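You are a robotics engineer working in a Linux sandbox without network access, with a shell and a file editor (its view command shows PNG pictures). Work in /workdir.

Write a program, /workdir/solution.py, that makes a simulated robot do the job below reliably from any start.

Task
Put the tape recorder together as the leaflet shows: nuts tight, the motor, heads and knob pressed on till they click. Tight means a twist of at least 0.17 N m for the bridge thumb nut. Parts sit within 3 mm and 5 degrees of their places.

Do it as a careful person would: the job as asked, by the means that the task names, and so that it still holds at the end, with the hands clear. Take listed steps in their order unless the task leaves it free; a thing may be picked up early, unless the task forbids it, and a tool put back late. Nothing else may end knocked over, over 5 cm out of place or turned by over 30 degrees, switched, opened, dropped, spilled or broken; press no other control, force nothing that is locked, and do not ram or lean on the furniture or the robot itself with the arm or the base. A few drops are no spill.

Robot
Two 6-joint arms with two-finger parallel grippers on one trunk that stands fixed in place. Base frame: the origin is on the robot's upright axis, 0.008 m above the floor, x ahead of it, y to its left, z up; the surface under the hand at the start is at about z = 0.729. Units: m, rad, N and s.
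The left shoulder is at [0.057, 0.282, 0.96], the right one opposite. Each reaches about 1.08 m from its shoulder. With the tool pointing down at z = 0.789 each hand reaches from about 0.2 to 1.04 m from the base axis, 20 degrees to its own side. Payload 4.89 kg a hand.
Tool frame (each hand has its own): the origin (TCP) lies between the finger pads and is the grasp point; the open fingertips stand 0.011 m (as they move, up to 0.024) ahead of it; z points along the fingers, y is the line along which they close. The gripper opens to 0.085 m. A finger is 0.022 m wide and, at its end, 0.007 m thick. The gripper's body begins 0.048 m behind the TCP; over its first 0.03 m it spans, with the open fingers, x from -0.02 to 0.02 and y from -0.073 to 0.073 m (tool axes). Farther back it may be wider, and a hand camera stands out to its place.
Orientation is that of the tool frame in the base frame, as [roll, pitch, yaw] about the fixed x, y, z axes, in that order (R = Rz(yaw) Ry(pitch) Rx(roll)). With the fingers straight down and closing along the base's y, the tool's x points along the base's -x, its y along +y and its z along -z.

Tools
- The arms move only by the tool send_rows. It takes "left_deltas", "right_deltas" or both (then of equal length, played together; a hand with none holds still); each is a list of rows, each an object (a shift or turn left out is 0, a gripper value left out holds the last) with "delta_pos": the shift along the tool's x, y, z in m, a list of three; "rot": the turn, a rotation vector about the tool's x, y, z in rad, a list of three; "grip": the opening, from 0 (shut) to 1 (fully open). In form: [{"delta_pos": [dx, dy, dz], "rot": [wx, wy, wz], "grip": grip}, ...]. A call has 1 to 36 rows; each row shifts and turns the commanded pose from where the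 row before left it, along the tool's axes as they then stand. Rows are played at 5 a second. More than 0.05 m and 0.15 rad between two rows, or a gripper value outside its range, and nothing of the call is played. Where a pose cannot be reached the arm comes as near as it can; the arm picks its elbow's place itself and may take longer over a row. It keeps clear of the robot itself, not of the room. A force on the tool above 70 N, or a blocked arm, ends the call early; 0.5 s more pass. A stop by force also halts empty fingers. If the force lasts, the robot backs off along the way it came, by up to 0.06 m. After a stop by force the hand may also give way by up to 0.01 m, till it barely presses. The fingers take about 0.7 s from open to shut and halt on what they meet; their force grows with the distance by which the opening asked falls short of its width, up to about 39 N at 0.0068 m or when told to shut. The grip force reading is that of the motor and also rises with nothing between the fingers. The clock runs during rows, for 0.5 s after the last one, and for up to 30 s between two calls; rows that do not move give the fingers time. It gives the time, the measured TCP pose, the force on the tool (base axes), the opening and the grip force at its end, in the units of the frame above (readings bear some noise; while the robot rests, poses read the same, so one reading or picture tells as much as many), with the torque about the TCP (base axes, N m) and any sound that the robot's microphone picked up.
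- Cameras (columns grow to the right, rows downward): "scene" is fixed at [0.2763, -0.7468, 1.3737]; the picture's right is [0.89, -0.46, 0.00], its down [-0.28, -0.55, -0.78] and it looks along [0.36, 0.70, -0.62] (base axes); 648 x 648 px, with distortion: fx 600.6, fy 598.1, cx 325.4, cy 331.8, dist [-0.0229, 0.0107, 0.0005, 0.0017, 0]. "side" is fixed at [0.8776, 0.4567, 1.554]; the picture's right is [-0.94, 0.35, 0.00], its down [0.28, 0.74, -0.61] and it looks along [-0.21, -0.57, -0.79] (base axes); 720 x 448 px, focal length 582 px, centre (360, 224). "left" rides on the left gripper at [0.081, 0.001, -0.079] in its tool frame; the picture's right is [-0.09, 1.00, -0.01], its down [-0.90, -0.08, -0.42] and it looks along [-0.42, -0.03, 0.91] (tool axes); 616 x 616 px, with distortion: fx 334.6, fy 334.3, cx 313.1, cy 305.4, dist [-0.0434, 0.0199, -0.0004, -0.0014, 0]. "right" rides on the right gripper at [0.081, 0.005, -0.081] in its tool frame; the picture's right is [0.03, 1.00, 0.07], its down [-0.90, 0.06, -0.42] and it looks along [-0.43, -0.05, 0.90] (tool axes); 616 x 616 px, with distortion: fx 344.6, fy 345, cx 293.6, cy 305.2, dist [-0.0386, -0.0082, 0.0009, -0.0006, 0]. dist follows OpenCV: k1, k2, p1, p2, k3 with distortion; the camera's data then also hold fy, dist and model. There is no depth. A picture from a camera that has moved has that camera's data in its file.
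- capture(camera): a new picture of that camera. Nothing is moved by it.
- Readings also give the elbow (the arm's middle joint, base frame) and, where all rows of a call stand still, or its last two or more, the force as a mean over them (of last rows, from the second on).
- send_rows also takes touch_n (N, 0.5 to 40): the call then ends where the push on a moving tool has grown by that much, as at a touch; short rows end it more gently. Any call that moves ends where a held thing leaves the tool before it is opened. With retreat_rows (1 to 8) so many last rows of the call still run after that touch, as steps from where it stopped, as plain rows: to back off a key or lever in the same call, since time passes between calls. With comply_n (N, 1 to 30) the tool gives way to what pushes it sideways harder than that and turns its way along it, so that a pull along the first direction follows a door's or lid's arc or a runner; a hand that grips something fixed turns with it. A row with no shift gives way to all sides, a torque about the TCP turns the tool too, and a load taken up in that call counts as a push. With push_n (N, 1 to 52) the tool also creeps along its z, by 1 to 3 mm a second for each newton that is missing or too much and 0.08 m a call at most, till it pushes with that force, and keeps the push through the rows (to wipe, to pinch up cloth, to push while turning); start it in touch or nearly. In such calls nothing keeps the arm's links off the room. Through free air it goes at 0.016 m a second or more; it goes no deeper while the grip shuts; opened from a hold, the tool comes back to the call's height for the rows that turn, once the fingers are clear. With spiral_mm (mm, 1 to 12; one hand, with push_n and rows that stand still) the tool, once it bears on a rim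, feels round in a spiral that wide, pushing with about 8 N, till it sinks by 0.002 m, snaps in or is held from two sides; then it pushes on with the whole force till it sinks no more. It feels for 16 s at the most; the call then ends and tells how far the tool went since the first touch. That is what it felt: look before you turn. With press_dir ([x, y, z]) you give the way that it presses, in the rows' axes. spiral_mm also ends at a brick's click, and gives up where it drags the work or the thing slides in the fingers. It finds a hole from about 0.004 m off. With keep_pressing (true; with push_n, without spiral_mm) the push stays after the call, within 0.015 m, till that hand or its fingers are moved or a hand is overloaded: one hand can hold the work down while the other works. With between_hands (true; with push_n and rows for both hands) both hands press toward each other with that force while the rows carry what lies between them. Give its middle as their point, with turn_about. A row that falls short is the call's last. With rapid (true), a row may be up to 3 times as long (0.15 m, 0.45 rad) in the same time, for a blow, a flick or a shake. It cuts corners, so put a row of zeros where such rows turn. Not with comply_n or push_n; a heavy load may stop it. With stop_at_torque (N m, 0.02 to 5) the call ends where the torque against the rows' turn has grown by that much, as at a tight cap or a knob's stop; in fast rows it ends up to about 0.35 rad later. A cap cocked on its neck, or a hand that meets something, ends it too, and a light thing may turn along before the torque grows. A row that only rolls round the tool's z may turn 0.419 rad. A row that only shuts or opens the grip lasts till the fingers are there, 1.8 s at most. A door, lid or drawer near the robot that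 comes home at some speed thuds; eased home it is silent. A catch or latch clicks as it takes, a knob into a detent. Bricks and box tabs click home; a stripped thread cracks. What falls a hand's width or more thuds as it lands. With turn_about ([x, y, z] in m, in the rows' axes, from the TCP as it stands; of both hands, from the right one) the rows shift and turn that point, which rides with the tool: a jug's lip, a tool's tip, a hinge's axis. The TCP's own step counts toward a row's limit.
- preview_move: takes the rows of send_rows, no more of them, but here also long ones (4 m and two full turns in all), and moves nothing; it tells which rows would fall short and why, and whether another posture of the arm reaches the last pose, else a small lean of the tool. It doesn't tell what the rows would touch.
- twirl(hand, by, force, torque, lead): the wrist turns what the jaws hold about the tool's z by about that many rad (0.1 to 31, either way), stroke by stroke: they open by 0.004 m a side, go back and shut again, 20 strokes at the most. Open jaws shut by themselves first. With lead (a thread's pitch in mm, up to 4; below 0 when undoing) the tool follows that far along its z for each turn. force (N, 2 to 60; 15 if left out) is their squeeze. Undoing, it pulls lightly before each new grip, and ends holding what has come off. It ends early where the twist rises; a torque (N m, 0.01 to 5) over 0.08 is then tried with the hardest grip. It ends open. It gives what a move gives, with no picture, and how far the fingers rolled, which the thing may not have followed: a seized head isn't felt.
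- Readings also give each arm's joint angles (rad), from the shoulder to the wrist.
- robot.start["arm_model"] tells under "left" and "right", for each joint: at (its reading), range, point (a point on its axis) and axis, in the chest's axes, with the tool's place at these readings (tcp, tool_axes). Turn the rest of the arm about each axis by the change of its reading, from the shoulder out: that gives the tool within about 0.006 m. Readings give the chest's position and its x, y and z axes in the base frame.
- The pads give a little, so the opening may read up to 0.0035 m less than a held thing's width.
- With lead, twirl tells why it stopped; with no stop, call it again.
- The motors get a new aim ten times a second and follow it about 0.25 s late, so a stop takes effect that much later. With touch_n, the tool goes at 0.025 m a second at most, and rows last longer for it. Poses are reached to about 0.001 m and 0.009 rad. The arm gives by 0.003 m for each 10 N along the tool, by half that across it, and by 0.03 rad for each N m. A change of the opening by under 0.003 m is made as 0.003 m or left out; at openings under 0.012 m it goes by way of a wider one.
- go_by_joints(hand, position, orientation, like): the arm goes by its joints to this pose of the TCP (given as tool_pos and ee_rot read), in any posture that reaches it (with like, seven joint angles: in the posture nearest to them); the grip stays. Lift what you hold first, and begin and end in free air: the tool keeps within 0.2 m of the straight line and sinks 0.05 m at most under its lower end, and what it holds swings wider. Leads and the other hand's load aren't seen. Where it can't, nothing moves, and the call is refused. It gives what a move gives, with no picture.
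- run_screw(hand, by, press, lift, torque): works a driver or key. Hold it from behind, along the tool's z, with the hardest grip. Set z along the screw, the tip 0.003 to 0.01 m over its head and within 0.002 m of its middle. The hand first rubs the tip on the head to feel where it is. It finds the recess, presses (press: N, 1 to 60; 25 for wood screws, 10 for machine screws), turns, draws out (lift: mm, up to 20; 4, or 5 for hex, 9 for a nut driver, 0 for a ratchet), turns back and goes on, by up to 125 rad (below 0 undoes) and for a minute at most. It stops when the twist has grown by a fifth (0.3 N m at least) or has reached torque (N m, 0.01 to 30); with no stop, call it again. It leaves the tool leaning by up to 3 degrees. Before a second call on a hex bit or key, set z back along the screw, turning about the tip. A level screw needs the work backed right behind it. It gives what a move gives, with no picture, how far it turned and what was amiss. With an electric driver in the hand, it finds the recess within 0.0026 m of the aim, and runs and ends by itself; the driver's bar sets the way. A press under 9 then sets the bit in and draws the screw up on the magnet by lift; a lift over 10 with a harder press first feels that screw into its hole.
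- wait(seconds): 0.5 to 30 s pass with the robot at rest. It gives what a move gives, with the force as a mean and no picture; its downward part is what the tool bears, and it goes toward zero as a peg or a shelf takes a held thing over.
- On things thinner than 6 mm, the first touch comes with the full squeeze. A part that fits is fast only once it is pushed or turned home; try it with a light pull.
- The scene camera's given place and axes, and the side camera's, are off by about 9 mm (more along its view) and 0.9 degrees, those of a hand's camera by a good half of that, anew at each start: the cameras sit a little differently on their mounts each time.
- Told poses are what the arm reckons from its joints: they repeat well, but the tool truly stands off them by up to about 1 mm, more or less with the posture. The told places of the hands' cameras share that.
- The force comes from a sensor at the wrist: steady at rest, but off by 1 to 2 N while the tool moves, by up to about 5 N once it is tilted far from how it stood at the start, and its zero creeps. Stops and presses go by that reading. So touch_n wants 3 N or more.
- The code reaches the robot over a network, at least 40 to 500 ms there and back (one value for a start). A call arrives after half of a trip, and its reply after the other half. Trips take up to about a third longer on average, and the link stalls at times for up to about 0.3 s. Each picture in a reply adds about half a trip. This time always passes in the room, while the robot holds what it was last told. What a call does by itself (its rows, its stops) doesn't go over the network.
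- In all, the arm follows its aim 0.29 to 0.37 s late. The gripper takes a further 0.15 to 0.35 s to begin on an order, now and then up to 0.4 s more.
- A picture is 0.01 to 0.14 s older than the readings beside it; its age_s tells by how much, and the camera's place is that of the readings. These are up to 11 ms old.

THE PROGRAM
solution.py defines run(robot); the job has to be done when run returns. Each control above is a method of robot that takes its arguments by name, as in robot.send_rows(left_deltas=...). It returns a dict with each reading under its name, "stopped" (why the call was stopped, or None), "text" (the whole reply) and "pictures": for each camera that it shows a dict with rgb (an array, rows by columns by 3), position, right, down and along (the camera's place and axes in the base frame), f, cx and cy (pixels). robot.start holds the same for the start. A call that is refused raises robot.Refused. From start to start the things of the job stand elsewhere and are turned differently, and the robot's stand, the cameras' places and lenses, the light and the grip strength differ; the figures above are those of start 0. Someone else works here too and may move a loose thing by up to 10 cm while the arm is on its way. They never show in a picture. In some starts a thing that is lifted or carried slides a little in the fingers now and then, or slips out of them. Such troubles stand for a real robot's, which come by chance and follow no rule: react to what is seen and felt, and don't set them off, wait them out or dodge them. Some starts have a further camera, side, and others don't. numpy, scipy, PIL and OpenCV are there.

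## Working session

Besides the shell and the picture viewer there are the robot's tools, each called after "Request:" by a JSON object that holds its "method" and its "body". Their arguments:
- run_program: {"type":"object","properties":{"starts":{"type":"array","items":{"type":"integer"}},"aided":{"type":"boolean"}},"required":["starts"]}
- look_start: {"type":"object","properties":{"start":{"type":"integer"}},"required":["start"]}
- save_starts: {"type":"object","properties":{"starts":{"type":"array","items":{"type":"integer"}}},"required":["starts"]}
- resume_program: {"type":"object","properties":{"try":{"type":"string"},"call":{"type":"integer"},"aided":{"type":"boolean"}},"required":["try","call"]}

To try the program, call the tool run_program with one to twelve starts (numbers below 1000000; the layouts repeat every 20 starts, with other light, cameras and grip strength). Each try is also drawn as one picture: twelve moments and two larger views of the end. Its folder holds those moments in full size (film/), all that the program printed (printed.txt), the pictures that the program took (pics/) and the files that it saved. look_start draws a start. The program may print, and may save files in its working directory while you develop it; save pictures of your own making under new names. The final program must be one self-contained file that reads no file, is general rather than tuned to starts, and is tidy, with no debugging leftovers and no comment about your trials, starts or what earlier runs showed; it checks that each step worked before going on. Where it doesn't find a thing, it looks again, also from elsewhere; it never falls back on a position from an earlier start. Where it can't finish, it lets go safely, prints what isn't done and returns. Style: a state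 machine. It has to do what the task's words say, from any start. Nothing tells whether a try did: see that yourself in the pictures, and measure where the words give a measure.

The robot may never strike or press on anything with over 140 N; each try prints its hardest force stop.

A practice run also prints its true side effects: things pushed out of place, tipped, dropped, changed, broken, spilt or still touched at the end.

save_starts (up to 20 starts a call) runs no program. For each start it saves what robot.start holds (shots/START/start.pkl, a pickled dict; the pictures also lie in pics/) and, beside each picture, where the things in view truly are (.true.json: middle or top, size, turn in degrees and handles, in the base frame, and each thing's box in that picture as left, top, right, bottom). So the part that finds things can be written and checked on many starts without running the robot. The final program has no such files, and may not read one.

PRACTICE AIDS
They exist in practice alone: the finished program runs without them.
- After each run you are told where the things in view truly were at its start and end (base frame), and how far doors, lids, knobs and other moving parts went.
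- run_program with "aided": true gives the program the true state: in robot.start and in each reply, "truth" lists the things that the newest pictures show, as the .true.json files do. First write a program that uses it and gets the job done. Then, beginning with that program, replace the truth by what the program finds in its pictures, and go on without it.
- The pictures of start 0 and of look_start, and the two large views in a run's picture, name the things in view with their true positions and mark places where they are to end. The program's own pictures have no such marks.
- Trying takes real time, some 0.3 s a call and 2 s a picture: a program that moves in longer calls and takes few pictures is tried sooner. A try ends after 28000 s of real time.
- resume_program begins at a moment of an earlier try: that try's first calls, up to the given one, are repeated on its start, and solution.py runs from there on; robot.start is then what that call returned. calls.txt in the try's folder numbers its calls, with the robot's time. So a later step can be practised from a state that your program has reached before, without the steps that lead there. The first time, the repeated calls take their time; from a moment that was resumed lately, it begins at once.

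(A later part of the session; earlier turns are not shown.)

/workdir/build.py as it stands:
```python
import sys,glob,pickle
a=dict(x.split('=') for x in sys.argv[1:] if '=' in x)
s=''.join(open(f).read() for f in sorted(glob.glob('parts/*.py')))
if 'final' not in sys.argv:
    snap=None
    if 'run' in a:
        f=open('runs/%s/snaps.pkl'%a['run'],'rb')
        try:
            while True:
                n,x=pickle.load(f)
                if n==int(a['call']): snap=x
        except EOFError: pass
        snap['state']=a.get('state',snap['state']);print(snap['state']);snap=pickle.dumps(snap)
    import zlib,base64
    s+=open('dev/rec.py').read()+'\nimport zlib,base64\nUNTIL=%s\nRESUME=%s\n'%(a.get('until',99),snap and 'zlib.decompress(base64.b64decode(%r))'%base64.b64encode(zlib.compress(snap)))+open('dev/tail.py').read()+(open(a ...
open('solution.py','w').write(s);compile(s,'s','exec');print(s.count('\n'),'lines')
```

```bash
cd /workdir && cat parts/70_job.py
```

```text
# ----------------------------------------------------------------------------------------------------------- the job

CARRY_STEP, LOOK_SLACK = 0.015, 0.014
HOME_DISTANCE, HOME_TILT = 0.0025, 5 * DEG
TRIES_PER_STEP = 20
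STUCK = 6  # a pull in N that is more than any part weighs
STROKE = 72 * DEG
SNUG, TIGHT, FIRM = 0.1, 0.22, 0.3  # twists in N m


class State(Enum):
    FIND_CASE = auto()
    CALIBRATE = auto()
    TAKE_STOCK = auto()
    CHOOSE = auto()
    HUNT = auto()
    INSPECT = auto()
    DRAG = auto()
    GRASP = auto()
    SET_DOWN = auto()
    AIM = auto()
    INSERT = auto()
    PRESS = auto()
    TIGHTEN = auto()
    CHECK = auto()
    RECOVER = auto()
    LEAVE = auto()
    END = auto()


def viewpoint(place, yaw, lean, distance):
    """The tool pose from which its camera looks at a place from that far."""
    axes = tool_axes(yaw, lean)
    return pose(place - axes @ (np.array([0.081, 0, -0.079]) + distance * np.array([-0.42, 0, 0.91])), axes)


class Job:
    """The state machine. Each state is the method of its name, and returns the next state."""

    def __init__(self, robot):
        self.robot, self.bench = robot, Bench()
        self.arms = [Arm(robot, side) for side in ('left', 'right')]
        self.arm = self.arms[1]
        self.steps, self.tries = list(LEAFLET), Counter()
        self.views, self.part, self.plan = [], None, None
        self.spin, self.fastened = 0.0, False

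    def run(self):
        state = State.FIND_CASE
        while state is not State.END:
            state = self.advance(state)

    def advance(self, state):
        self.tries[state] += 1
        if self.tries[state] > TRIES_PER_STEP:
            return State.END if state is State.LEAVE else State.LEAVE
        try:
            return getattr(self, state.name.lower())()
        except Slipped:
            self.part.frame = self.arm.tool @ inverse(self.plan.grasp.tool)
            return State.CHECK if self.at_seat else State.HUNT
        except (Blocked, self.robot.Refused):
            return State.LEAVE if state is State.LEAVE else State.RECOVER

    @property
    def step(self):
        return self.steps[0]

    @property
    def seat(self):
        return self.bench.seat(self.step)

    @property
    def load(self):
        """The held part in the tool's frame, if there is one."""
        return self.part.at(inverse(self.plan.grasp.tool)) if self.arm.held_gap else None

    @property
    def at_seat(self):
        return apart(self.part.middle, self.seat[:3, 3]) < 0.01

    @property
    def shortfall(self):
        return np.linalg.norm(self.part.middle - self.part.at(self.seat).middle)

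    @property
    def is_home(self):
        return self.shortfall < HOME_DISTANCE and self.part.tilt < HOME_TILT

    @property
    def planner(self):
        seat = shifted(self.seat, UP * self.step.slide * self.part.shape.size)
        return Planner(self.bench, self.arms, self.part, seat)

    def above_seat(self, height):
        """The tool pose that holds the part at a height above its seat."""
        return shifted(spun(self.seat, self.spin), UP * height) @ self.plan.grasp.tool

    # ------------------------------------------------------------------------------------------- moving and looking

    def use(self, arm):
        if arm is not self.arm:
            self.go(self.arm.parking)
            self.arm = arm

    def go(self, goal, gap=None):
        """Goes up, across and gently down to the goal; slowly, if the hand holds something."""
        arm = self.arm
        hand = hand_shape(round(max(arm.gap, gap or 0), 2))
        way = Room(self.bench, self.load and self.part).way(arm, goal, hand, self.load)
        if not (arm.move(way[0], step=CARRY_STEP)
                and arm.move(*way[1:], step=CARRY_STEP if self.load else ROW_STEP, gap=gap)
                and (way[-1][2, 3] < goal[2, 3] + 0.001 or arm.move(goal, step=0.005, touch_n=7))
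                and np.linalg.norm((arm.tool - goal)[:3, 3]) < 0.01):
            self.bench.shunned.append(goal)
            raise Blocked

    def look_from(self, tool):
        self.go(self.arm.within_reach(tool, LOOK_SLACK), FULL_GAP)
        return self.arm.look()

    def look_around(self, middle):
        """Pictures of the side of the mat that belongs to the arm in use."""
        shifts = np.array([(-0.17, 0.09, 0.19), (-0.17, 0.29, 0.19), (0, 0.29, 0.24), (0.1, 0.25, 0.32)])
        return [self.look_from(pose(middle + shift * (1, self.arm.sign, 1), tool_axes(0))) for shift in shifts]

    def look_at(self, thing, distance, count=2):
        """Pictures of a thing from different sides."""
        room, views, others = Room(self.bench), [], [other for other in self.bench.assembly if other is not thing]
        stands = list(itertools.product(full_circle(24), (20 * DEG, 0, 35 * DEG, -20 * DEG)))
        wanted = [viewpoint(thing.middle, yaw, lean, distance) for yaw, lean in stands]
        tools = [self.arm.within_reach(room.raised(tool), LOOK_SLACK) for tool in wanted]
        hidden = [1 - in_sight(thing.corners[::8] + UP * 0.003, apply(tool, (0.081, 0, -0.079)), others).mean()
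                  for tool in tools]
        yaws, leans = np.transpose(stands)
        costs = 4 * np.array(hidden) + 1.5 * np.abs(leans - 20 * DEG) \
            + [60 * apart(tool[:3, 3], wish[:3, 3]) for tool, wish in zip(tools, wanted)]
        for _ in range(count):
            index = room.easiest(self.arm, tools, hand_shape(FULL_GAP), costs)[1]
            if index is not None:
                views.append(self.look_from(tools[index]))
                costs += 2 * np.maximum(np.cos(yaws - yaws[index]) + 0.3, 0)
        return views

    def nearest_arm(self, place):
        return min(self.arms, key=lambda arm: apart(arm.base, place) + 0.1 * (arm is not self.arm))

    def push(self, forces):
        """Stirs the part into its seat, pushes harder and harder till it clicks, and eases off.

        The push slants toward the shoulder, as the arm gives way outward under it.
        """
        arm, axes = self.arm, self.arm.tool[:3, :3]
        way = unit(0.17 * unit((arm.base - arm.tool[:3, 3]) * (1, 1, 0)) - UP)
        stir = [{'delta_pos': (2 * MM * step @ axes).tolist()}
                for step in np.diff(COMPASS, axis=0, prepend=0, append=0)]
        for force in forces:
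            arm.send(stir * (force == forces[0]) + [STILL] * 4, push_n=force, press_dir=(way @ axes).tolist())
            if arm.clicked or arm.stopped:
                break
        arm.lift(max(arm.force[2], 0) * 0.5 * MM)

    # --------------------------------------------------------------------------------------------------- the states

    def find_case(self):
        turn_number = self.tries[State.FIND_CASE] - 1
        place = WORK_MIDDLE + (-0.1, 0.15, 0.34) + (0.07 * COMPASS[5 * turn_number % 16] if turn_number else 0)
        self.views = []
        for arm in self.arms:
            self.use(arm)
            self.views.append(self.look_from(pose(place * (1, arm.sign, 1), tool_axes(0))))
            learn_mat_colour(arm, self.views, self.bench.level)
        case, scale = find_case(self.views, WORK_MIDDLE, 0.33, np.arange(0.89, 1.12, 0.037))
        if not case or case.score < 0.2:
            return State.FIND_CASE
        self.bench.scale, self.bench.assembly = scale, [case]
        return State.CALIBRATE

    def calibrate(self):
        bench, case, scales = self.bench, self.bench.case, []
        for arm in self.arms[::-1]:
            self.use(arm)
            middle, yaw = case.frame[:3, 3], heading(case.middle - arm.base)
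            views = [view for view in self.views if view.arm is arm]
            for axes, distance in ((tool_axes(yaw - 70 * DEG), 0.12), (tool_axes(yaw + 70 * DEG), 0.12),
                                   (tool_axes(yaw, 25 * DEG), 0.15)):
                views.append(self.look_from(pose(middle + UP * 0.03 - axes @ (-0.02, 0, distance), axes)))
            views += self.look_around(middle)
            case = max((lock_on(case.at(spun(case.frame, angle)), view, 0.025, 0.03)
                        for angle in (0, np.pi) for view in views[1:4]), key=lambda each: each.score)
            case, scale = calibrate(arm, views[:5], Thing(CASE, bench.shape(CASE), case.frame), bench.scale)
            learn_mat_colour(arm, views, case.frame[2, 3])
            if support([case], views[1:4]) < 0.42:
                arm.camera_fix = np.eye(4)
                return State.FIND_CASE
            scales.append(scale)
            self.views += views[1:]
        bench.level, bench.scale = case.frame[2, 3], np.mean(scales)
        bench.assembly = [Thing(CASE, bench.shape(CASE), case.frame)]
        return State.TAKE_STOCK

    def take_stock(self):
        """Maps the bench and finds the loose parts; when it comes to this again, it looks from other places."""
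        bench, turn_number = self.bench, self.tries[State.TAKE_STOCK]
        again = bench.mat.any()
        if turn_number > 4:
            return State.LEAVE
        if again:
            self.views = []
            for arm in sorted(self.arms, key=lambda arm: arm is not self.arm):
                self.use(arm)
                self.views += self.look_at(bench.case, 0.28, 3)
                self.views += self.look_around(bench.case.frame[:3, 3] + 0.04 * COMPASS[5 * turn_number % 16])
            bench.track_case(self.views[:3])
        bench.loose, self.part = [], None
        bench.chart(self.views)
        mat, kind = distance_from(bench.mat) < 0.035 * turn_number, self.step.kind
        bench.take_stock([step.kind for step in self.steps], self.views, mat)
        if again and all(thing.score < SURE_SCORE for thing in bench.loose_of(kind)):
            bench.loose = [thing for thing in bench.loose if thing.kind is not kind]
            bench.seek(kind, self.views, mat, bench.case.middle)
        return State.CHOOSE

    def choose(self):
        """Takes the next step of the leaflet, and the nearest part for it."""
        if not self.steps:
            return State.LEAVE
        kind = self.step.kind
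        if len(self.bench.loose_of(kind)) < sum(step.kind is kind for step in self.steps):
            self.bench.follow_lead(kind)
        self.part = min(self.bench.loose_of(kind), key=lambda part: apart(part.middle, self.seat[:3, 3]), default=None)
        return State.INSPECT if self.part else State.TAKE_STOCK

    def hunt(self):
        """Looks around the place where the part was last known."""
        bench, lost = self.bench, self.part
        bench.loose.remove(lost)
        self.part = None
        lost.frame[2, 3] = bench.level
        self.views = self.look_at(lost, 0.28, 3)
        bench.track_case(self.views)
        region = bench.around(lost.middle, 0.14) & (distance_from(bench.mat) < 0.1)
        bench.seek(lost.kind, self.views, region, lost.middle)
        return State.CHOOSE

    def inspect(self):
        """Looks closely at the part, and plans its next carry."""
        bench, part = self.bench, self.part
        self.use(self.nearest_arm(part.middle))
        self.views = self.look_at(part, 0.15 + part.shape.extent, 3 if len(part.kind.twins) > 2 else 2)
        seen = locate(part, self.views, bench.assembly)
        if seen.score < LEAST_SCORE * (1 if self.tries[State.INSPECT] % 5 else 1.5):
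            bench.decoys.append(part.at(part.frame.copy()))
            if part.score > SURE_SCORE:
                return State.HUNT
            bench.loose.remove(part)
            return State.CHOOSE
        part.frame, part.score = seen.frame, max(part.score, seen.score)
        if self.is_home:
            return State.CHECK
        planner = self.planner
        self.plan = planner.plan(self.arm)
        return State.GRASP if self.plan.arm and planner.room.mishaps(self.plan.pick) < 2 else State.DRAG

    def drag(self):
        """Draws a part that the fingers can't get round into the open."""
        arm, rank = self.arm, (self.tries[State.DRAG] - 1) % 8
        tool, way = self.planner.drag(arm, rank)
        if tool is None or rank == 2:
            return State.TAKE_STOCK
        self.bench.shunned.append(tool)
        self.go(shifted(tool, UP * 0.006), 0.0)
        arm.sink(tool[2, 3] - 0.012, 3, step=0.002)
        arm.send([{'delta_pos': (0.0025 * way @ arm.tool[:3, :3]).tolist()}] * 10, push_n=5 + rank)
        self.part.frame = shifted(self.part.frame, way * 0.015)
        return State.INSPECT

    def grasp(self):
        part, plan, arm, blockers = self.part, self.plan, self.plan.arm, self.bench.assembly
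        self.use(arm)
        self.bench.shunned.append(plan.pick)
        self.spin = heading((inverse(self.seat) @ plan.put @ inverse(plan.grasp.tool))[:3, 0])
        part.frame = plan.pick @ inverse(plan.grasp.tool)
        fingertips = apply(plan.pick, hand_shape(plan.grasp.width).edge_points)[:, 2].min()
        self.go(shifted(plan.pick, UP * (part.corners[:, 2].max() + 0.012 - fingertips)), plan.grasp.width + plan.play)
        views, unloaded = [arm.look(2 * MM)], arm.force[2]
        seen = fit(part.at(part.frame), views, (2, 2, 0.1, 0.3, 0.3, 2), blockers, (5, 4, 3, 2))
        if grade(seen, views, blockers).score < LEAST_SCORE / 3:
            return State.INSPECT
        part.frame, pick = seen.frame, seen.frame @ plan.grasp.tool
        if not arm.move(pick, step=0.005, touch_n=6) and arm.tool[2, 3] > pick[2, 3] + 0.001:
            raise Blocked
        arm.grip(plan.grasp.width - SQUEEZE)
        if not -0.004 < arm.gap - plan.grasp.width < 0.002:
            arm.grip(max(arm.gap, plan.grasp.width) + plan.play)
            return State.INSPECT
        arm.held_gap, error = arm.gap, inverse(pick) @ arm.tool
        plan.grasp.tool = plan.grasp.tool @ pose(error[:3, 3] * (1, 0, 1), turn(turn_vector(error[:3, :3]) * Y))
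        arm.lift(0.008, step=0.004)
        if arm.force[2] < unloaded - STUCK:
            arm.lift(-0.008, step=0.004)
            arm.let_go(PUT_PLAY)
            raise Blocked
        self.bench.shunned.pop()
        return State.AIM if plan.to_seat else State.SET_DOWN

    def set_down(self):
        """Feels the part down on to the mat; from higher up if the hand has met something early before."""
        arm, plan = self.arm, self.plan
        self.go(shifted(plan.put, UP * (0.008 + 0.015 * min(self.tries[State.RECOVER], 2))))
        if arm.sink(plan.put[2, 3] - 0.012, 3, step=0.002) < 0.002 and not arm.stopped:
            raise Blocked
        self.part.frame = arm.tool @ inverse(plan.grasp.tool)
        arm.let_go(PICK_PLAY)
        return State.INSPECT

    def aim(self):
        """Looks at the seat from two sides, and at how the part sits in the fingers."""
        arm, bench, part, grasp = self.arm, self.bench, self.part, self.plan.grasp
        height = self.step.entry * part.shape.size + 0.009
        room, spins = Room(bench, part), np.array([90, -90, 60, -60, 0]) * DEG
        tools = [room.raised(spun(self.above_seat(height), spin), self.load) for spin in spins]
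        index = room.easiest(arm, tools, grasp.hand(0), 2 * np.cos(spins))[1]
        views = []
        for first in (True, False):
            self.go(tools[-1 if index is None else index] if first else self.above_seat(height))
            views.append(arm.look())
            part.frame = arm.tool @ inverse(grasp.tool)
            views[-1].loads, before = [part.at(part.frame)], self.seat
            if not bench.track_case(views) and not first:
                raise Blocked
            if apart(before[:3, 3], self.seat[:3, 3]) > 0.01:
                return State.AIM
        if self.step.holder is BRIDGE:
            bridge = bench.holder(self.step)
            fit(bridge, views, (1, 1, 0.5, 0.3, 0.3, 1), bench.assembly[bench.assembly.index(bridge) + 1:])
        share, seen = in_fingers(part, views[1])
        if share < 0.17 and not self.tries[State.RECOVER]:
            raise Blocked
        part.frame, grasp.tool = seen.frame, inverse(seen.frame) @ arm.tool
        return State.INSERT

    def insert(self):
        """Lowers the part on to its pin, feeling round for it if need be, and lets go only once it is caught there."""
        arm, step, size = self.arm, self.step, self.part.shape.size
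        clicks, home = step.fastening is Fastening.CLICK, self.above_seat(0)[2, 3]
        caught = home + min(0.75 * step.entry, 13) * size
        lowest = home + (step.slide * size or -0.002)
        slack = 0.004 if step.fastening is Fastening.NONE else 9.5 * size
        arm.clicked = self.fastened = False
        arm.settle(self.above_seat(step.entry * size + 0.003))
        if not any(arm.sink(lowest, 8) < slack for _ in range(3)) and (clicks or arm.tool[2, 3] > caught):
            arm.send([STILL] * 3, push_n=10, spiral_mm=3, press_dir=(-arm.tool[2, :3]).tolist())
            arm.sink(lowest, 8)
        if clicks and not arm.clicked and arm.tool[2, 3] < max(caught, lowest + slack):
            self.push((14, 22, 30))
        if arm.tool[2, 3] > caught and not arm.clicked and arm.lift(0.008, touch_n=STUCK):
            return State.AIM if self.tries[State.INSERT] % 2 else State.RECOVER
        self.part.frame = arm.tool @ inverse(self.plan.grasp.tool)
        arm.let_go(PUT_PLAY)
        self.fastened = step.fastening is Fastening.NONE or arm.clicked
        return State.CHECK

    def press(self):
        """Presses the part home with the shut fingertips."""
        arm, top = self.arm, apply(self.part.frame, UP * self.part.shape.height)
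        stands = list(itertools.product(full_circle(24), (0, 15 * DEG, -15 * DEG)))
        tools = [pose(top, tool_axes(yaw, lean)) @ pose((-0.006 * np.sign(lean), 0, -tip_reach(0)))
                 for yaw, lean in stands]
        costs = [4 * abs(lean) for _, lean in stands]
        tool = tools[Room(self.bench, self.part).easiest(arm, tools, hand_shape(0), costs)[1] or 0]
        self.go(shifted(tool, UP * 0.008), 0.0)
        arm.clicked = False
        arm.sink(tool[2, 3] - 0.004, 4)
        self.push((14, 25, 35, 50))
        self.fastened = arm.clicked or self.tries[State.PRESS] > 1
        return State.CHECK

    def tighten(self):
        """Runs the nut down in strokes that keep the fingers off the pin beside it, then twists it tight."""
        arm, width = self.arm, 2 * self.part.shape.radius
        place = apply(self.seat, UP * (7.5 * self.bench.scale * MM + tip_reach(width)))
        pins = [self.bench.seat(step)[:3, 3] - place for step in LEAFLET if step.kind is GUIDE]
        tools = [pose(place, tool_axes(heading(min(pins, key=np.linalg.norm)) + flip)) for flip in (0, np.pi)]
        arm, middle = min(itertools.product(self.arms, tools), key=lambda choice: (choice[0] is not arm) + sum(
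            choice[0].effort(spun(choice[1], side * STROKE / 2)) for side in (-1, 0, 1)))
        self.use(arm)
        start = spun(middle, STROKE / 2)

        def twist(torque):
            arm.grip(width + 0.006)
            arm.move(start)
            arm.grip(0)
            arm.send(roll_rows(0.72, ROWS_PER_CALL), stop_at_torque=torque)
            return 'torque' in arm.stopped

        self.go(start, width + 0.006)
        for _ in range(45):
            back = wrapped(tool_yaw(arm.tool) - tool_yaw(start))
            arm.send([grip_row(width + 0.006), *roll_rows(back, 4), STILL,
                      grip_row(width - 0.002), *roll_rows(STROKE, 4)], stop_at_torque=SNUG)
            self.fastened = bool(arm.stopped) and twist(TIGHT)
            if self.fastened:
                twist(FIRM)
                twist(FIRM)
                break
        arm.grip(width + 0.006)
        return State.CHECK

    def check(self):
        """Looks whether the part is on its pin, and how far down."""
        bench, part, step = self.bench, self.part, self.step
        self.views = self.look_at(part.at(self.seat), 0.13 + part.shape.extent)
        bench.track_case(self.views, [part.at(self.seat)])
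        lifts = np.arange(0, step.entry + 2, 1.5) * bench.scale * MM
        seen = max((grade(part.at(shifted(self.seat, UP * lift)), self.views, bench.assembly) for lift in lifts),
                   key=lambda each: each.score)
        grade(fit(seen, self.views, (0.7, 0.7, 1.5, 2, 2, 3), bench.assembly), self.views, bench.assembly)
        if seen.score < 0.5 * LEAST_SCORE:
            return State.HUNT
        part.frame = seen.frame
        if step.fastening is not Fastening.NONE and not (self.is_home and self.fastened) and self.shortfall < 0.009:
            return State.PRESS if step.fastening is Fastening.CLICK else State.TIGHTEN
        if not self.is_home:
            return State.INSPECT
        bench.loose.remove(part)
        bench.assembly.append(part)
        self.steps.pop(0)
        self.part, bench.shunned, self.tries, self.fastened = None, [], Counter(), False
        return State.CHOOSE

    def recover(self):
        """Backs off from what the hand met; a held part is set down to be taken anew."""
        arm = self.arm
        arm.lift(0.02)
        if not self.bench.mat.any():
            return State.FIND_CASE
        if arm.held_gap:
            self.bench.bare &= ~self.bench.around(arm.tool[:3, 3], 0.02)
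            self.plan.put = self.planner.set_down(arm, self.plan.grasp)[1]
            self.plan.put = self.plan.pick if self.plan.put is None else self.plan.put
            return State.SET_DOWN
        return State.CHOOSE if not self.part else State.CHECK if self.at_seat else State.INSPECT

    def leave(self):
        if self.steps and self.tries[State.LEAVE] == 1:
            print('Not fitted:', ', '.join(step.kind.name for step in self.steps))
        if self.arm.held_gap:
            self.plan.put = self.plan.pick
            self.set_down()
        self.go(self.arm.parking, FULL_GAP)
        return State.END


def run(robot):
    Job(robot).run()
```

```bash
cd /workdir && python build.py final && python -c "import solution" && cp solution.py /tmp/final_B.py && cp -r parts /tmp/parts_B; python -m pyflakes solution.py 2>/dev/null; grep -n "print(\|open(" solution.py; sed -n 1,40p solution.py
```

```text
2065 lines
2056:            print('Not fitted:', ', '.join(step.kind.name for step in self.steps))
"""Assembles the tape recorder in the order of its leaflet.

Every part is known as a few cylinders and boxes. Their outlines are fitted to the pictures of the hand cameras, which
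gives each pose; the job itself is the state machine at the end of this file.
"""
import functools
import itertools
from collections import Counter
from dataclasses import dataclass, replace
from enum import Enum, auto

import cv2
import numpy as np
from scipy.spatial import cKDTree
from scipy.spatial.transform import Rotation

MM = 0.001
DEG = np.pi / 180
X, Y, UP = np.eye(3)


# ---------------------------------------------------------------------------------------------------------- geometry

def pose(position=(0, 0, 0), axes=np.eye(3)):
    result = np.eye(4)
    result[:3, :3] = axes
    result[:3, 3] = position
    return result


def turn(vector):
    """The rotation matrix of a rotation vector."""
    return cv2.Rodrigues(np.asarray(vector, float))[0]


def turn_vector(axes):
    return Rotation.from_matrix(axes).as_rotvec()


def inverse(frame):
```

Request:
{"method": "run_program", "body": {"starts": [3000,3001,3002,3003,3004,3005,3006,3007,3008,3009,3010,3011]}}

```text
start 3000: the program ran to its end; ended at 2125 s after 960 calls; force stops 0; side effects: none; picture: runs/037_start3000/film.png
truly, at the start (base frame, m): tape recorder case middle [0.676, -0.162, 0.762], turned -93.0 degrees; capstan flywheel middle [0.513, 0.063, 0.749], turned -39.0 degrees; idler wheel middle [0.606, -0.342, 0.735], turned -169.0 degrees; reel platter middle [0.591, 0.211, 0.737], turned -2.0 degrees; reel platter middle [0.503, -0.004, 0.737], turned 64.0 degrees; head bridge middle [0.794, 0.11, 0.738], turned 4.0 degrees; pinch roller middle [0.497, -0.397, 0.735], turned -3.0 degrees; tape guide middle [0.486, -0.158, 0.736], turned 28.0 degrees; tape guide middle [0.562, -0.231, 0.736], turned 146.0 degrees; full tape reel middle [0.804, -0.007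, 0.735], turned -10.0 degrees; empty tape reel middle [0.615, 0.019, 0.735], turned 39.0 degrees; tape motor middle [0.673, 0.205, 0.743], turned 108.0 degrees; bridge thumb nut middle [0.584, 0.155, 0.736], turned -109.0 degrees; bridge thumb nut middle [0.52, -0.23, 0.736], turned 69.0 degrees; erase head middle [0.812, -0.319, 0.735], turned 160.0 degrees; play head middle [0.615, 0.095, 0.735], turned 7.0 degrees
truly, at the end (base frame, m): tape recorder case middle [0.671, -0.162, 0.762], turned -93.0 degrees; capstan flywheel middle [0.645, -0.192, 0.78], turned -84.0 degrees; idler wheel middle [0.661, -0.156, 0.767], turned -98.0 degrees; reel platter middle [0.708, -0.21, 0.769], turned -34.0 degrees; reel platter middle [0.712, -0.118, 0.769], turned 51.0 degrees; head bridge middle [0.636, -0.16, 0.786], turned -93.0 degrees; pinch roller middle [0.633, -0.192, 0.788], turned 5.0 degrees; tape guide middle [0.645, -0.213, 0.788], turned 101.0 degrees; tape guide middle [0.651, -0.113, 0.788], turned -146.0 degrees; full tape reel middle [0.712, -0.117, 0.783], turned -11.0 degrees; empty tape reel middle [0.707, -0.209, 0.783], turned 6.0 degrees; tape motor middle [0.668, -0.136, 0.756], turned -3.0 degrees; bridge thumb nut middle [0.631, -0.226, 0.789], turned 143.0 degrees; bridge thumb nut middle [0.637, -0.093, 0.789], turned -107.0 degrees; erase head middle [0.645, -0.135, 0.79], turned 86.0 degrees; play head middle [0.643, -0.16, 0.79], turned 87.0 degrees

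start 3001: the program ran to its end; ended at 1787 s after 938 calls; force stops 0; side effects: none; picture: runs/037_start3001/film.png
truly, at the start (base frame, m): tape recorder case middle [0.636, 0.173, 0.778], turned -77.0 degrees; capstan flywheel middle [0.724, 0.495, 0.763], turned 103.0 degrees; idler wheel middle [0.5, -0.103, 0.749], turned -115.0 degrees; reel platter middle [0.509, 0.018, 0.752], turned 124.0 degrees; reel platter middle [0.636, 0.387, 0.752], turned 92.0 degrees; head bridge middle [0.482, 0.148, 0.762], turned -76.0 degrees; pinch roller middle [0.453, 0.016, 0.749], turned -81.0 degrees; tape guide middle [0.786, 0.066, 0.75], turned 140.0 degrees; tape guide middle [0.579, 0.358, 0.75], turned 102.0 degrees; full tape reel middle [0.599, -0.117, 0.749], turned 10.0 degrees; empty tape reel middle [0.811, -0.031, 0.749], turned 127.0 degrees; tape motor middle [0.636, 0.447, 0.758], turned 46.0 degrees; bridge thumb nut middle [0.707, -0.003, 0.75], turned 81.0 degrees; bridge thumb nut middle [0.49, 0.328, 0.75], turned 95.0 degrees; erase head middle [0.398, 0.266, 0.749], turned 177.0 degrees; play head middle [0.754, 0.042, 0.749], turned -178.0 degrees
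truly, at the end (base frame, m): tape recorder case middle [0.633, 0.173, 0.778], turned -76.0 degrees; capstan flywheel middle [0.616, 0.135, 0.796], turned 23.0 degrees; idler wheel middle [0.621, 0.176, 0.783], turned -57.0 degrees; reel platter middle [0.684, 0.135, 0.785], turned 138.0 degrees; reel platter middle [0.662, 0.23, 0.785], turned 74.0 degrees; head bridge middle [0.597, 0.164, 0.803], turned -77.0 degrees; pinch roller middle [0.604, 0.132, 0.804], turned -22.0 degrees; tape guide middle [0.622, 0.114, 0.805], turned 97.0 degrees; tape guide middle [0.598, 0.216, 0.805], turned -20.0 degrees; full tape reel middle [0.662, 0.23, 0.799], turned 33.0 degrees; empty tape reel middle [0.684, 0.135, 0.799], turned 131.0 degrees; tape motor middle [0.623, 0.198, 0.771], turned -146.0 degrees; bridge thumb nut middle [0.612, 0.096, 0.805], turned -122.0 degrees; bridge thumb nut middle [0.579, 0.232, 0.805], turned 164.0 degrees; erase head middle [0.598, 0.193, 0.806], turned -77.0 degrees; play head middle [0.605, 0.166, 0.806], turned 103.0 degrees

start 3002: the program ran to its end; ended at 1633 s after 873 calls; force stops 0; side effects: none; picture: runs/037_start3002/film.png
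truly, at the start (base frame, m): tape recorder case middle [0.653, 0.117, 0.774], turned -75.0 degrees; capstan flywheel middle [0.727, 0.399, 0.759], turned 121.0 degrees; idler wheel middle [0.636, -0.242, 0.745], turned -154.0 degrees; reel platter middle [0.657, 0.375, 0.748], turned -166.0 degrees; reel platter middle [0.518, -0.117, 0.748], turned 172.0 degrees; head bridge middle [0.508, 0.011, 0.758], turned -74.0 degrees; pinch roller middle [0.634, 0.254, 0.745], turned 23.0 degrees; tape guide middle [0.604, -0.27, 0.746], turned 166.0 degrees; tape guide middle [0.611, 0.309, 0.746], turned -52.0 degrees; full tape reel middle [0.812, 0.063, 0.745], turned 0.0 degrees; empty tape reel middle [0.789, -0.081, 0.745], turned 62.0 degrees; tape motor middle [0.726, 0.311, 0.754], turned 40.0 degrees; bridge thumb nut middle [0.458, -0.025, 0.746], turned -31.0 degrees; bridge thumb nut middle [0.667, -0.094, 0.746], turned -37.0 degrees; erase head middle [0.514, -0.207, 0.745], turned 147.0 degrees; play head middle [0.725, -0.234, 0.745], turned 4.0 degrees
truly, at the end (base frame, m): tape recorder case middle [0.652, 0.117, 0.774], turned -75.0 degrees; capstan flywheel middle [0.635, 0.078, 0.792], turned 58.0 degrees; idler wheel middle [0.639, 0.119, 0.778], turned -68.0 degrees; reel platter middle [0.678, 0.174, 0.78], turned 179.0 degrees; reel platter middle [0.703, 0.081, 0.78], turned -173.0 degrees; head bridge middle [0.616, 0.107, 0.799], turned -75.0 degrees; pinch roller middle [0.624, 0.075, 0.8], turned 81.0 degrees; tape guide middle [0.643, 0.059, 0.8], turned 103.0 degrees; tape guide middle [0.615, 0.159, 0.8], turned -148.0 degrees; full tape reel middle [0.678, 0.173, 0.795], turned -4.0 degrees; empty tape reel middle [0.704,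 0.081, 0.795], turned 89.0 degrees; tape motor middle [0.64, 0.141, 0.766], turned -164.0 degrees; bridge thumb nut middle [0.596, 0.173, 0.801], turned 147.0 degrees; bridge thumb nut middle [0.632, 0.04, 0.801], turned -167.0 degrees; erase head middle [0.617, 0.135, 0.802], turned 105.0 degrees; play head middle [0.624, 0.109, 0.802], turned -75.0 degrees

start 3003: the program ran to its end; ended at 1762 s after 868 calls; force stops 0; side effects: none; picture: runs/037_start3003/film.png
truly, at the start (base frame, m): tape recorder case middle [0.718, 0.128, 0.776], turned -87.0 degrees; capstan flywheel middle [0.655, 0.342, 0.76], turned -158.0 degrees; idler wheel middle [0.762, -0.101, 0.744], turned 15.0 degrees; reel platter middle [0.564, 0.288, 0.747], turned -139.0 degrees; reel platter middle [0.556, 0.217, 0.747], turned 90.0 degrees; head bridge middle [0.513, -0.097, 0.749], turned -71.0 degrees; pinch roller middle [0.608, 0.053, 0.745], turned 16.0 degrees; tape guide middle [0.863, -0.216, 0.745], turned -179.0 degrees; tape guide middle [0.687, -0.094, 0.745], turned 76.0 degrees; full tape reel middle [0.795, 0.379, 0.744], turned -78.0 degrees; empty tape reel middle [0.701, -0.186, 0.744], turned -49.0 degrees; tape motor middle [0.555, 0.35, 0.754], turned -108.0 degrees; bridge thumb nut middle [0.474, 0.101, 0.746], turned 43.0 degrees; bridge thumb nut middle [0.826, -0.053, 0.746], turned -5.0 degrees; erase head middle [0.592, -0.005, 0.745], turned -131.0 degrees; play head middle [0.504, 0.221, 0.745], turned -30.0 degrees
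truly, at the end (base frame, m): tape recorder case middle [0.717, 0.127, 0.776], turned -88.0 degrees; capstan flywheel middle [0.691, 0.091, 0.795], turned -146.0 degrees; idler wheel middle [0.704, 0.133, 0.781], turned 66.0 degrees; reel platter middle [0.762, 0.077, 0.783], turned -157.0 degrees; reel platter middle [0.758, 0.181, 0.783], turned 93.0 degrees; head bridge middle [0.677, 0.126, 0.803], turned -88.0 degrees; pinch roller middle [0.677, 0.091, 0.804], turned 1.0 degrees; tape guide middle [0.693, 0.068, 0.805], turned -86.0 degrees; tape guide middle [0.688, 0.181, 0.805], turned 155.0 degrees; full tape reel middle [0.758, 0.181, 0.799], turned -87.0 degrees; empty tape reel middle [0.763, 0.077, 0.799], turned -36.0 degrees; tape motor middle [0.711, 0.156, 0.768], turned 73.0 degrees; bridge thumb nut middle [0.671, 0.2, 0.805], turned 31.0 degrees; bridge thumb nut middle [0.678, 0.05, 0.805], turned -13.0 degrees; erase head middle [0.684, 0.156, 0.806], turned 92.0 degrees; play head middle [0.685, 0.127, 0.806], turned 93.0 degrees

start 3004: the program ran to its end; ended at 2040 s after 914 calls; force stops 0; side effects: none; picture: runs/037_start3004/film.png
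truly, at the start (base frame, m): tape recorder case middle [0.743, 0.084, 0.784], turned -103.0 degrees; capstan flywheel middle [0.764, 0.282, 0.768], turned 78.0 degrees; idler wheel middle [0.534, -0.117, 0.753], turned 90.0 degrees; reel platter middle [0.598, -0.07, 0.756], turned -167.0 degrees; reel platter middle [0.748, -0.082, 0.756], turned 11.0 degrees; head bridge middle [0.548, 0.066, 0.766], turned -82.0 degrees; pinch roller middle [0.576, -0.236, 0.753], turned -46.0 degrees; tape guide middle [0.55, 0.18, 0.754], turned 96.0 degrees; tape guide middle [0.87, 0.033, 0.754], turned 108.0 degrees; full tape reel middle [0.677, -0.154, 0.753], turned -130.0 degrees; empty tape reel middle [0.852, -0.141, 0.753], turned 48.0 degrees; tape motor middle [0.622, 0.28, 0.762], turned 46.0 degrees; bridge thumb nut middle [0.951, 0.295, 0.754], turned 44.0 degrees; bridge thumb nut middle [0.539, 0.304, 0.754], turned 6.0 degrees; erase head middle [0.599, -0.128, 0.753], turned -104.0 degrees; play head middle [0.563, 0.403, 0.753], turned 59.0 degrees
truly, at the end (base frame, m): tape recorder case middle [0.742, 0.084, 0.784], turned -103.0 degrees; capstan flywheel middle [0.707, 0.056, 0.805], turned 61.0 degrees; idler wheel middle [0.731, 0.094, 0.79], turned 123.0 degrees; reel platter middle [0.773, 0.023, 0.792], turned -179.0 degrees; reel platter middle [0.797, 0.126, 0.792], turned 88.0 degrees; head bridge middle [0.703, 0.094, 0.812], turned -103.0 degrees; pinch roller middle [0.693, 0.059, 0.814], turned -72.0 degrees; tape guide middle [0.703, 0.033, 0.814], turned 48.0 degrees; tape guide middle [0.729, 0.144, 0.814], turned 140.0 degrees; full tape reel middle [0.797, 0.126, 0.808], turned -113.0 degrees; empty tape reel middle [0.773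, 0.022, 0.808], turned 64.0 degrees; tape motor middle [0.744, 0.114, 0.777], turned 56.0 degrees; bridge thumb nut middle [0.683, 0.02, 0.815], turned 100.0 degrees; bridge thumb nut middle [0.718, 0.169, 0.815], turned 67.0 degrees; erase head middle [0.718, 0.121, 0.816], turned 77.0 degrees; play head middle [0.711, 0.092, 0.816], turned 77.0 degrees

start 3005: the program ran to its end; ended at 1730 s after 900 calls; force stops 0; side effects: none; picture: runs/037_start3005/film.png
truly, at the start (base frame, m): tape recorder case middle [0.819, -0.041, 0.765], turned -97.0 degrees; capstan flywheel middle [0.888, 0.121, 0.751], turned 80.0 degrees; idler wheel middle [0.871, -0.361, 0.737], turned 53.0 degrees; reel platter middle [0.809, -0.206, 0.74], turned 89.0 degrees; reel platter middle [0.878, 0.215, 0.74], turned 53.0 degrees; head bridge middle [0.622, 0.02, 0.747], turned -89.0 degrees; pinch roller middle [0.677, -0.302, 0.738], turned 99.0 degrees; tape guide middle [0.649, -0.206, 0.738], turned 176.0 degrees; tape guide middle [0.784, -0.319, 0.738], turned -100.0 degrees; full tape reel middle [0.69, 0.21, 0.737], turned 5.0 degrees; empty tape reel middle [0.722, -0.384, 0.737], turned 11.0 degrees; tape motor middle [0.758, 0.133, 0.746], turned -96.0 degrees; bridge thumb nut middle [0.808, 0.169, 0.739], turned -86.0 degrees; bridge thumb nut middle [0.612, -0.267, 0.739], turned -29.0 degrees; erase head middle [0.589, -0.292, 0.738], turned 32.0 degrees; play head middle [0.637, 0.219, 0.738], turned 23.0 degrees
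truly, at the end (base frame, m): tape recorder case middle [0.818, -0.041, 0.765], turned -98.0 degrees; capstan flywheel middle [0.79, -0.069, 0.783], turned 153.0 degrees; idler wheel middle [0.808, -0.033, 0.77], turned 125.0 degrees; reel platter middle [0.863, 0.0, 0.772], turned 72.0 degrees; reel platter middle [0.851, -0.092, 0.772], turned 26.0 degrees; head bridge middle [0.783, -0.036, 0.789], turned -97.0 degrees; pinch roller middle [0.778, -0.067, 0.791], turned 83.0 degrees; tape guide middle [0.801, 0.011, 0.791], turned -106.0 degrees; tape guide middle [0.788, -0.089, 0.791], turned -55.0 degrees; full tape reel middle [0.863, 0.0, 0.786], turned -4.0 degrees; empty tape reel middle [0.851, -0.092, 0.786], turned 54.0 degrees; tape motor middle [0.818, -0.015, 0.758], turned -108.0 degrees; bridge thumb nut middle [0.79, 0.03, 0.792], turned -35.0 degrees; bridge thumb nut middle [0.772, -0.102, 0.792], turned 58.0 degrees; erase head middle [0.794, -0.011, 0.793], turned 83.0 degrees; play head middle [0.79, -0.037, 0.793], turned 83.0 degrees

start 3006: the program ran to its end; ended at 1697 s after 889 calls; force stops 0; side effects: none; picture: runs/037_start3006/film.png
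truly, at the start (base frame, m): tape recorder case middle [0.759, 0.235, 0.772], turned -71.0 degrees; capstan flywheel middle [0.809, 0.527, 0.757], turned 106.0 degrees; idler wheel middle [0.68, 0.008, 0.743], turned -90.0 degrees; reel platter middle [0.609, -0.073, 0.746], turned 143.0 degrees; reel platter middle [0.675, 0.067, 0.746], turned -32.0 degrees; head bridge middle [0.57, 0.185, 0.756], turned -79.0 degrees; pinch roller middle [0.65, 0.381, 0.743], turned 11.0 degrees; tape guide middle [0.612, 0.402, 0.744], turned 64.0 degrees; tape guide middle [0.756, 0.502, 0.744], turned 126.0 degrees; full tape reel middle [0.76, 0.052, 0.743], turned 149.0 degrees; empty tape reel middle [0.901, 0.015, 0.743], turned 81.0 degrees; tape motor middle [0.523, 0.307, 0.752], turned -125.0 degrees; bridge thumb nut middle [0.66, -0.068, 0.744], turned 110.0 degrees; bridge thumb nut middle [0.561, -0.121, 0.744], turned -22.0 degrees; erase head middle [0.575, 0.502, 0.743], turned 52.0 degrees; play head middle [0.677, 0.503, 0.743], turned 141.0 degrees
truly, at the end (base frame, m): tape recorder case middle [0.757, 0.235, 0.772], turned -71.0 degrees; capstan flywheel middle [0.744, 0.195, 0.791], turned 35.0 degrees; idler wheel middle [0.744, 0.237, 0.777], turned -140.0 degrees; reel platter middle [0.812, 0.202, 0.779], turned 162.0 degrees; reel platter middle [0.78, 0.295, 0.779], turned -23.0 degrees; head bridge middle [0.722, 0.223, 0.798], turned -71.0 degrees; pinch roller middle [0.733, 0.191, 0.799], turned 5.0 degrees; tape guide middle [0.718, 0.274, 0.799], turned -7.0 degrees; tape guide middle [0.752, 0.175, 0.799], turned 79.0 degrees; full tape reel middle [0.78, 0.294, 0.794], turned -172.0 degrees; empty tape reel middle [0.812, 0.202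, 0.794], turned 90.0 degrees; tape motor middle [0.744, 0.259, 0.765], turned 130.0 degrees; bridge thumb nut middle [0.697, 0.289, 0.8], turned 16.0 degrees; bridge thumb nut middle [0.743, 0.155, 0.8], turned -51.0 degrees; erase head middle [0.721, 0.251, 0.801], turned -71.0 degrees; play head middle [0.73, 0.225, 0.801], turned -71.0 degrees

start 3007: the program ran to its end; ended at 1922 s after 924 calls; force stops 0; side effects: none; picture: runs/037_start3007/film.png
truly, at the start (base frame, m): tape recorder case middle [0.771, 0.051, 0.777], turned -60.0 degrees; capstan flywheel middle [0.966, 0.366, 0.761], turned -54.0 degrees; idler wheel middle [0.644, -0.192, 0.746], turned 159.0 degrees; reel platter middle [0.794, -0.174, 0.749], turned 39.0 degrees; reel platter middle [0.701, -0.131, 0.749], turned 32.0 degrees; head bridge middle [0.619, 0.007, 0.759], turned 103.0 degrees; pinch roller middle [0.697, 0.218, 0.747], turned 117.0 degrees; tape guide middle [0.753, -0.188, 0.747], turned 159.0 degrees; tape guide middle [0.598, 0.251, 0.747], turned -168.0 degrees; full tape reel middle [0.868, -0.18, 0.746], turned 156.0 degrees; empty tape reel middle [0.848, -0.264, 0.746], turned -69.0 degrees; tape motor middle [0.894, 0.236, 0.756], turned -165.0 degrees; bridge thumb nut middle [0.675, 0.246, 0.748], turned 1.0 degrees; bridge thumb nut middle [0.813, 0.31, 0.748], turned 23.0 degrees; erase head middle [0.854, -0.092, 0.747], turned -85.0 degrees; play head middle [0.676, -0.293, 0.747], turned 137.0 degrees
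truly, at the end (base frame, m): tape recorder case middle [0.77, 0.051, 0.777], turned -60.0 degrees; capstan flywheel middle [0.764, 0.008, 0.796], turned -34.0 degrees; idler wheel middle [0.757, 0.051, 0.782], turned -112.0 degrees; reel platter middle [0.832, 0.028, 0.784], turned 48.0 degrees; reel platter middle [0.782, 0.116, 0.784], turned 51.0 degrees; head bridge middle [0.737, 0.032, 0.803], turned -60.0 degrees; pinch roller middle [0.753, 0.002, 0.804], turned 144.0 degrees; tape guide middle [0.776, -0.011, 0.805], turned 107.0 degrees; tape guide middle [0.723, 0.084, 0.805], turned 138.0 degrees; full tape reel middle [0.782, 0.116, 0.799], turned 176.0 degrees; empty tape reel middle [0.832, 0.028, 0.799], turned -49.0 degrees; tape motor middle [0.752, 0.074, 0.769], turned 98.0 degrees; bridge thumb nut middle [0.699, 0.094, 0.805], turned 12.0 degrees; bridge thumb nut middle [0.771, -0.032, 0.805], turned -48.0 degrees; erase head middle [0.73, 0.06, 0.806], turned 120.0 degrees; play head middle [0.744, 0.036, 0.806], turned -60.0 degrees

start 3008: the program ran to its end; ended at 6233 s after 1897 calls; force stops 0; side effects: none; picture: runs/037_start3008/film.png
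truly, at the start (base frame, m): tape recorder case middle [0.679, -0.028, 0.78], turned 173.0 degrees; capstan flywheel middle [0.564, 0.168, 0.765], turned 58.0 degrees; idler wheel middle [0.483, 0.085, 0.751], turned -71.0 degrees; reel platter middle [0.511, 0.235, 0.754], turned -128.0 degrees; reel platter middle [0.752, -0.253, 0.754], turned -170.0 degrees; head bridge middle [0.491, -0.095, 0.764], turned -76.0 degrees; pinch roller middle [0.722, -0.378, 0.751], turned 78.0 degrees; tape guide middle [0.545, -0.253, 0.752], turned -82.0 degrees; tape guide middle [0.77, -0.39, 0.752], turned 75.0 degrees; full tape reel middle [0.672, -0.263, 0.751], turned 100.0 degrees; empty tape reel middle [0.663, -0.397, 0.751], turned -95.0 degrees; tape motor middle [0.685, 0.25, 0.76], turned 49.0 degrees; bridge thumb nut middle [0.689, 0.13, 0.752], turned -64.0 degrees; bridge thumb nut middle [0.453, 0.2, 0.752], turned 162.0 degrees; erase head middle [0.721, 0.074, 0.751], turned -143.0 degrees; play head middle [0.795, -0.268, 0.751], turned 94.0 degrees
truly, at the end (base frame, m): tape recorder case middle [0.679, -0.025, 0.78], turned 174.0 degrees; capstan flywheel middle [0.649, 0.004, 0.798], turned 22.0 degrees; idler wheel middle [0.686, -0.014, 0.784], turned -77.0 degrees; reel platter middle [0.627, -0.059, 0.786], turned -165.0 degrees; reel platter middle [0.722, -0.07, 0.786], turned -151.0 degrees; head bridge middle [0.683, 0.012, 0.805], turned 174.0 degrees; pinch roller middle [0.722, -0.378, 0.751], turned 78.0 degrees; tape guide middle [0.545, -0.253, 0.752], turned -82.0 degrees; tape guide middle [0.77, -0.39, 0.752], turned 75.0 degrees; full tape reel middle [0.672, -0.263, 0.751], turned 100.0 degrees; empty tape reel middle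 [0.663, -0.397, 0.751], turned -95.0 degrees; tape motor middle [0.706, -0.024, 0.772], turned 164.0 degrees; bridge thumb nut middle [0.752, 0.006, 0.807], turned 58.0 degrees; bridge thumb nut middle [0.453, 0.2, 0.752], turned 162.0 degrees; erase head middle [0.721, 0.074, 0.751], turned -143.0 degrees; play head middle [0.795, -0.268, 0.751], turned 94.0 degrees
Not fitted: thumb nut, thumb nut, play head, erase head, tape guide, tape guide, pinch roller, empty reel, full reel, knob

start 3009: the program ran to its end; ended at 1794 s after 898 calls; force stops 0; side effects: none; picture: runs/037_start3009/film.png
truly, at the start (base frame, m): tape recorder case middle [0.746, -0.083, 0.763], turned -92.0 degrees; capstan flywheel middle [0.606, 0.096, 0.749], turned -53.0 degrees; idler wheel middle [0.674, 0.063, 0.734], turned -33.0 degrees; reel platter middle [0.53, -0.434, 0.737], turned -65.0 degrees; reel platter middle [0.56, -0.282, 0.737], turned 107.0 degrees; head bridge middle [0.622, -0.039, 0.744], turned -91.0 degrees; pinch roller middle [0.627, -0.384, 0.735], turned 55.0 degrees; tape guide middle [0.698, -0.335, 0.735], turned 88.0 degrees; tape guide middle [0.879, -0.272, 0.735], turned 4.0 degrees; full tape reel middle [0.565, 0.182, 0.734], turned -46.0 degrees; empty tape reel middle [0.857, 0.103, 0.734], turned -180.0 degrees; tape motor middle [0.544, -0.018, 0.743], turned 142.0 degrees; bridge thumb nut middle [0.546, -0.14, 0.736], turned -136.0 degrees; bridge thumb nut middle [0.879, -0.091, 0.736], turned 9.0 degrees; erase head middle [0.696, -0.426, 0.735], turned 153.0 degrees; play head middle [0.714, -0.304, 0.735], turned 66.0 degrees
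truly, at the end (base frame, m): tape recorder case middle [0.745, -0.083, 0.763], turned -92.0 degrees; capstan flywheel middle [0.719, -0.114, 0.781], turned -105.0 degrees; idler wheel middle [0.734, -0.077, 0.767], turned -115.0 degrees; reel platter middle [0.782, -0.132, 0.769], turned -37.0 degrees; reel platter middle [0.786, -0.037, 0.769], turned 125.0 degrees; head bridge middle [0.709, -0.081, 0.787], turned -92.0 degrees; pinch roller middle [0.707, -0.113, 0.789], turned 49.0 degrees; tape guide middle [0.72, -0.135, 0.789], turned 17.0 degrees; tape guide middle [0.722, -0.032, 0.789], turned 74.0 degrees; full tape reel middle [0.786, -0.038, 0.784], turned -58.0 degrees; empty tape reel middle [0.782, -0.132, 0.784], turned 154.0 degrees; tape motor middle [0.741, -0.056, 0.756], turned 88.0 degrees; bridge thumb nut middle [0.704, -0.15, 0.79], turned 126.0 degrees; bridge thumb nut middle [0.709, -0.014, 0.79], turned -152.0 degrees; erase head middle [0.717, -0.055, 0.791], turned 89.0 degrees; play head middle [0.716, -0.082, 0.791], turned 88.0 degrees

start 3010: the program ran to its end; ended at 1895 s after 967 calls; force stops 0; side effects: none; picture: runs/037_start3010/film.png
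truly, at the start (base frame, m): tape recorder case middle [0.732, -0.189, 0.763], turned -101.0 degrees; capstan flywheel middle [0.69, 0.051, 0.748], turned 80.0 degrees; idler wheel middle [0.655, -0.348, 0.733], turned 113.0 degrees; reel platter middle [0.499, -0.3, 0.736], turned 61.0 degrees; reel platter middle [0.586, -0.328, 0.736], turned 164.0 degrees; head bridge middle [0.553, -0.161, 0.746], turned -98.0 degrees; pinch roller middle [0.509, -0.428, 0.734], turned -171.0 degrees; tape guide middle [0.621, 0.185, 0.734], turned -176.0 degrees; tape guide middle [0.499, -0.086, 0.734], turned -37.0 degrees; full tape reel middle [0.576, 0.143, 0.733], turned 20.0 degrees; empty tape reel middle [0.694, -0.442, 0.733], turned -46.0 degrees; tape motor middle [0.799, -0.015, 0.743], turned -127.0 degrees; bridge thumb nut middle [0.547, -0.002, 0.735], turned -171.0 degrees; bridge thumb nut middle [0.62, -0.124, 0.735], turned -87.0 degrees; erase head middle [0.498, -0.38, 0.734], turned -83.0 degrees; play head middle [0.593, -0.472, 0.734], turned 162.0 degrees
truly, at the end (base frame, m): tape recorder case middle [0.731, -0.189, 0.763], turned -100.0 degrees; capstan flywheel middle [0.699, -0.217, 0.782], turned 59.0 degrees; idler wheel middle [0.72, -0.181, 0.768], turned 131.0 degrees; reel platter middle [0.763, -0.245, 0.77], turned 60.0 degrees; reel platter middle [0.781, -0.147, 0.77], turned 174.0 degrees; head bridge middle [0.693, -0.181, 0.789], turned -101.0 degrees; pinch roller middle [0.686, -0.214, 0.791], turned 177.0 degrees; tape guide middle [0.695, -0.238, 0.791], turned -142.0 degrees; tape guide middle [0.715, -0.132, 0.791], turned 1.0 degrees; full tape reel middle [0.781, -0.148, 0.785], turned -8.0 degrees; empty tape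 reel middle [0.763, -0.246, 0.785], turned -36.0 degrees; tape motor middle [0.732, -0.161, 0.756], turned 98.0 degrees; bridge thumb nut middle [0.678, -0.252, 0.792], turned 132.0 degrees; bridge thumb nut middle [0.704, -0.111, 0.792], turned 177.0 degrees; erase head middle [0.706, -0.155, 0.793], turned -101.0 degrees; play head middle [0.701, -0.182, 0.793], turned -101.0 degrees

start 3011: the program ran to its end; ended at 1964 s after 966 calls; force stops 0; side effects: none; picture: runs/037_start3011/film.png
truly, at the start (base frame, m): tape recorder case middle [0.668, -0.081, 0.776], turned -115.0 degrees; capstan flywheel middle [0.964, 0.132, 0.761], turned 30.0 degrees; idler wheel middle [0.641, 0.166, 0.746], turned 11.0 degrees; reel platter middle [0.558, 0.251, 0.749], turned 149.0 degrees; reel platter middle [0.469, 0.129, 0.749], turned -48.0 degrees; head bridge middle [0.534, 0.015, 0.757], turned 62.0 degrees; pinch roller middle [0.429, -0.276, 0.746], turned 26.0 degrees; tape guide middle [0.425, -0.072, 0.747], turned 105.0 degrees; tape guide middle [0.424, -0.202, 0.747], turned 12.0 degrees; full tape reel middle [0.699, -0.312, 0.746], turned -147.0 degrees; empty tape reel middle [0.652, -0.411, 0.746], turned 108.0 degrees; tape motor middle [0.778, 0.169, 0.755], turned -6.0 degrees; bridge thumb nut middle [0.594, 0.15, 0.747], turned 141.0 degrees; bridge thumb nut middle [0.513, -0.348, 0.747], turned 173.0 degrees; erase head middle [0.578, -0.204, 0.746], turned -98.0 degrees; play head middle [0.784, -0.119, 0.746], turned -118.0 degrees
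truly, at the end (base frame, m): tape recorder case middle [0.668, -0.081, 0.776], turned -115.0 degrees; capstan flywheel middle [0.629, -0.101, 0.795], turned -96.0 degrees; idler wheel middle [0.659, -0.07, 0.781], turned 58.0 degrees; reel platter middle [0.684, -0.145, 0.783], turned 114.0 degrees; reel platter middle [0.727, -0.054, 0.783], turned -54.0 degrees; head bridge middle [0.633, -0.066, 0.802], turned -116.0 degrees; pinch roller middle [0.617, -0.096, 0.803], turned -17.0 degrees; tape guide middle [0.667, -0.024, 0.804], turned 118.0 degrees; tape guide middle [0.62, -0.122, 0.804], turned 19.0 degrees; full tape reel middle [0.727, -0.054, 0.798], turned -132.0 degrees; empty tape reel middle [0.683, -0.145, 0.798], turned 133.0 degrees; tape motor middle [0.676, -0.054, 0.768], turned 83.0 degrees; bridge thumb nut middle [0.662, 0.001, 0.804], turned 5.0 degrees; bridge thumb nut middle [0.6, -0.129, 0.804], turned 98.0 degrees; erase head middle [0.652, -0.044, 0.805], turned 64.0 degrees; play head middle [0.64, -0.069, 0.805], turned -115.0 degrees
```

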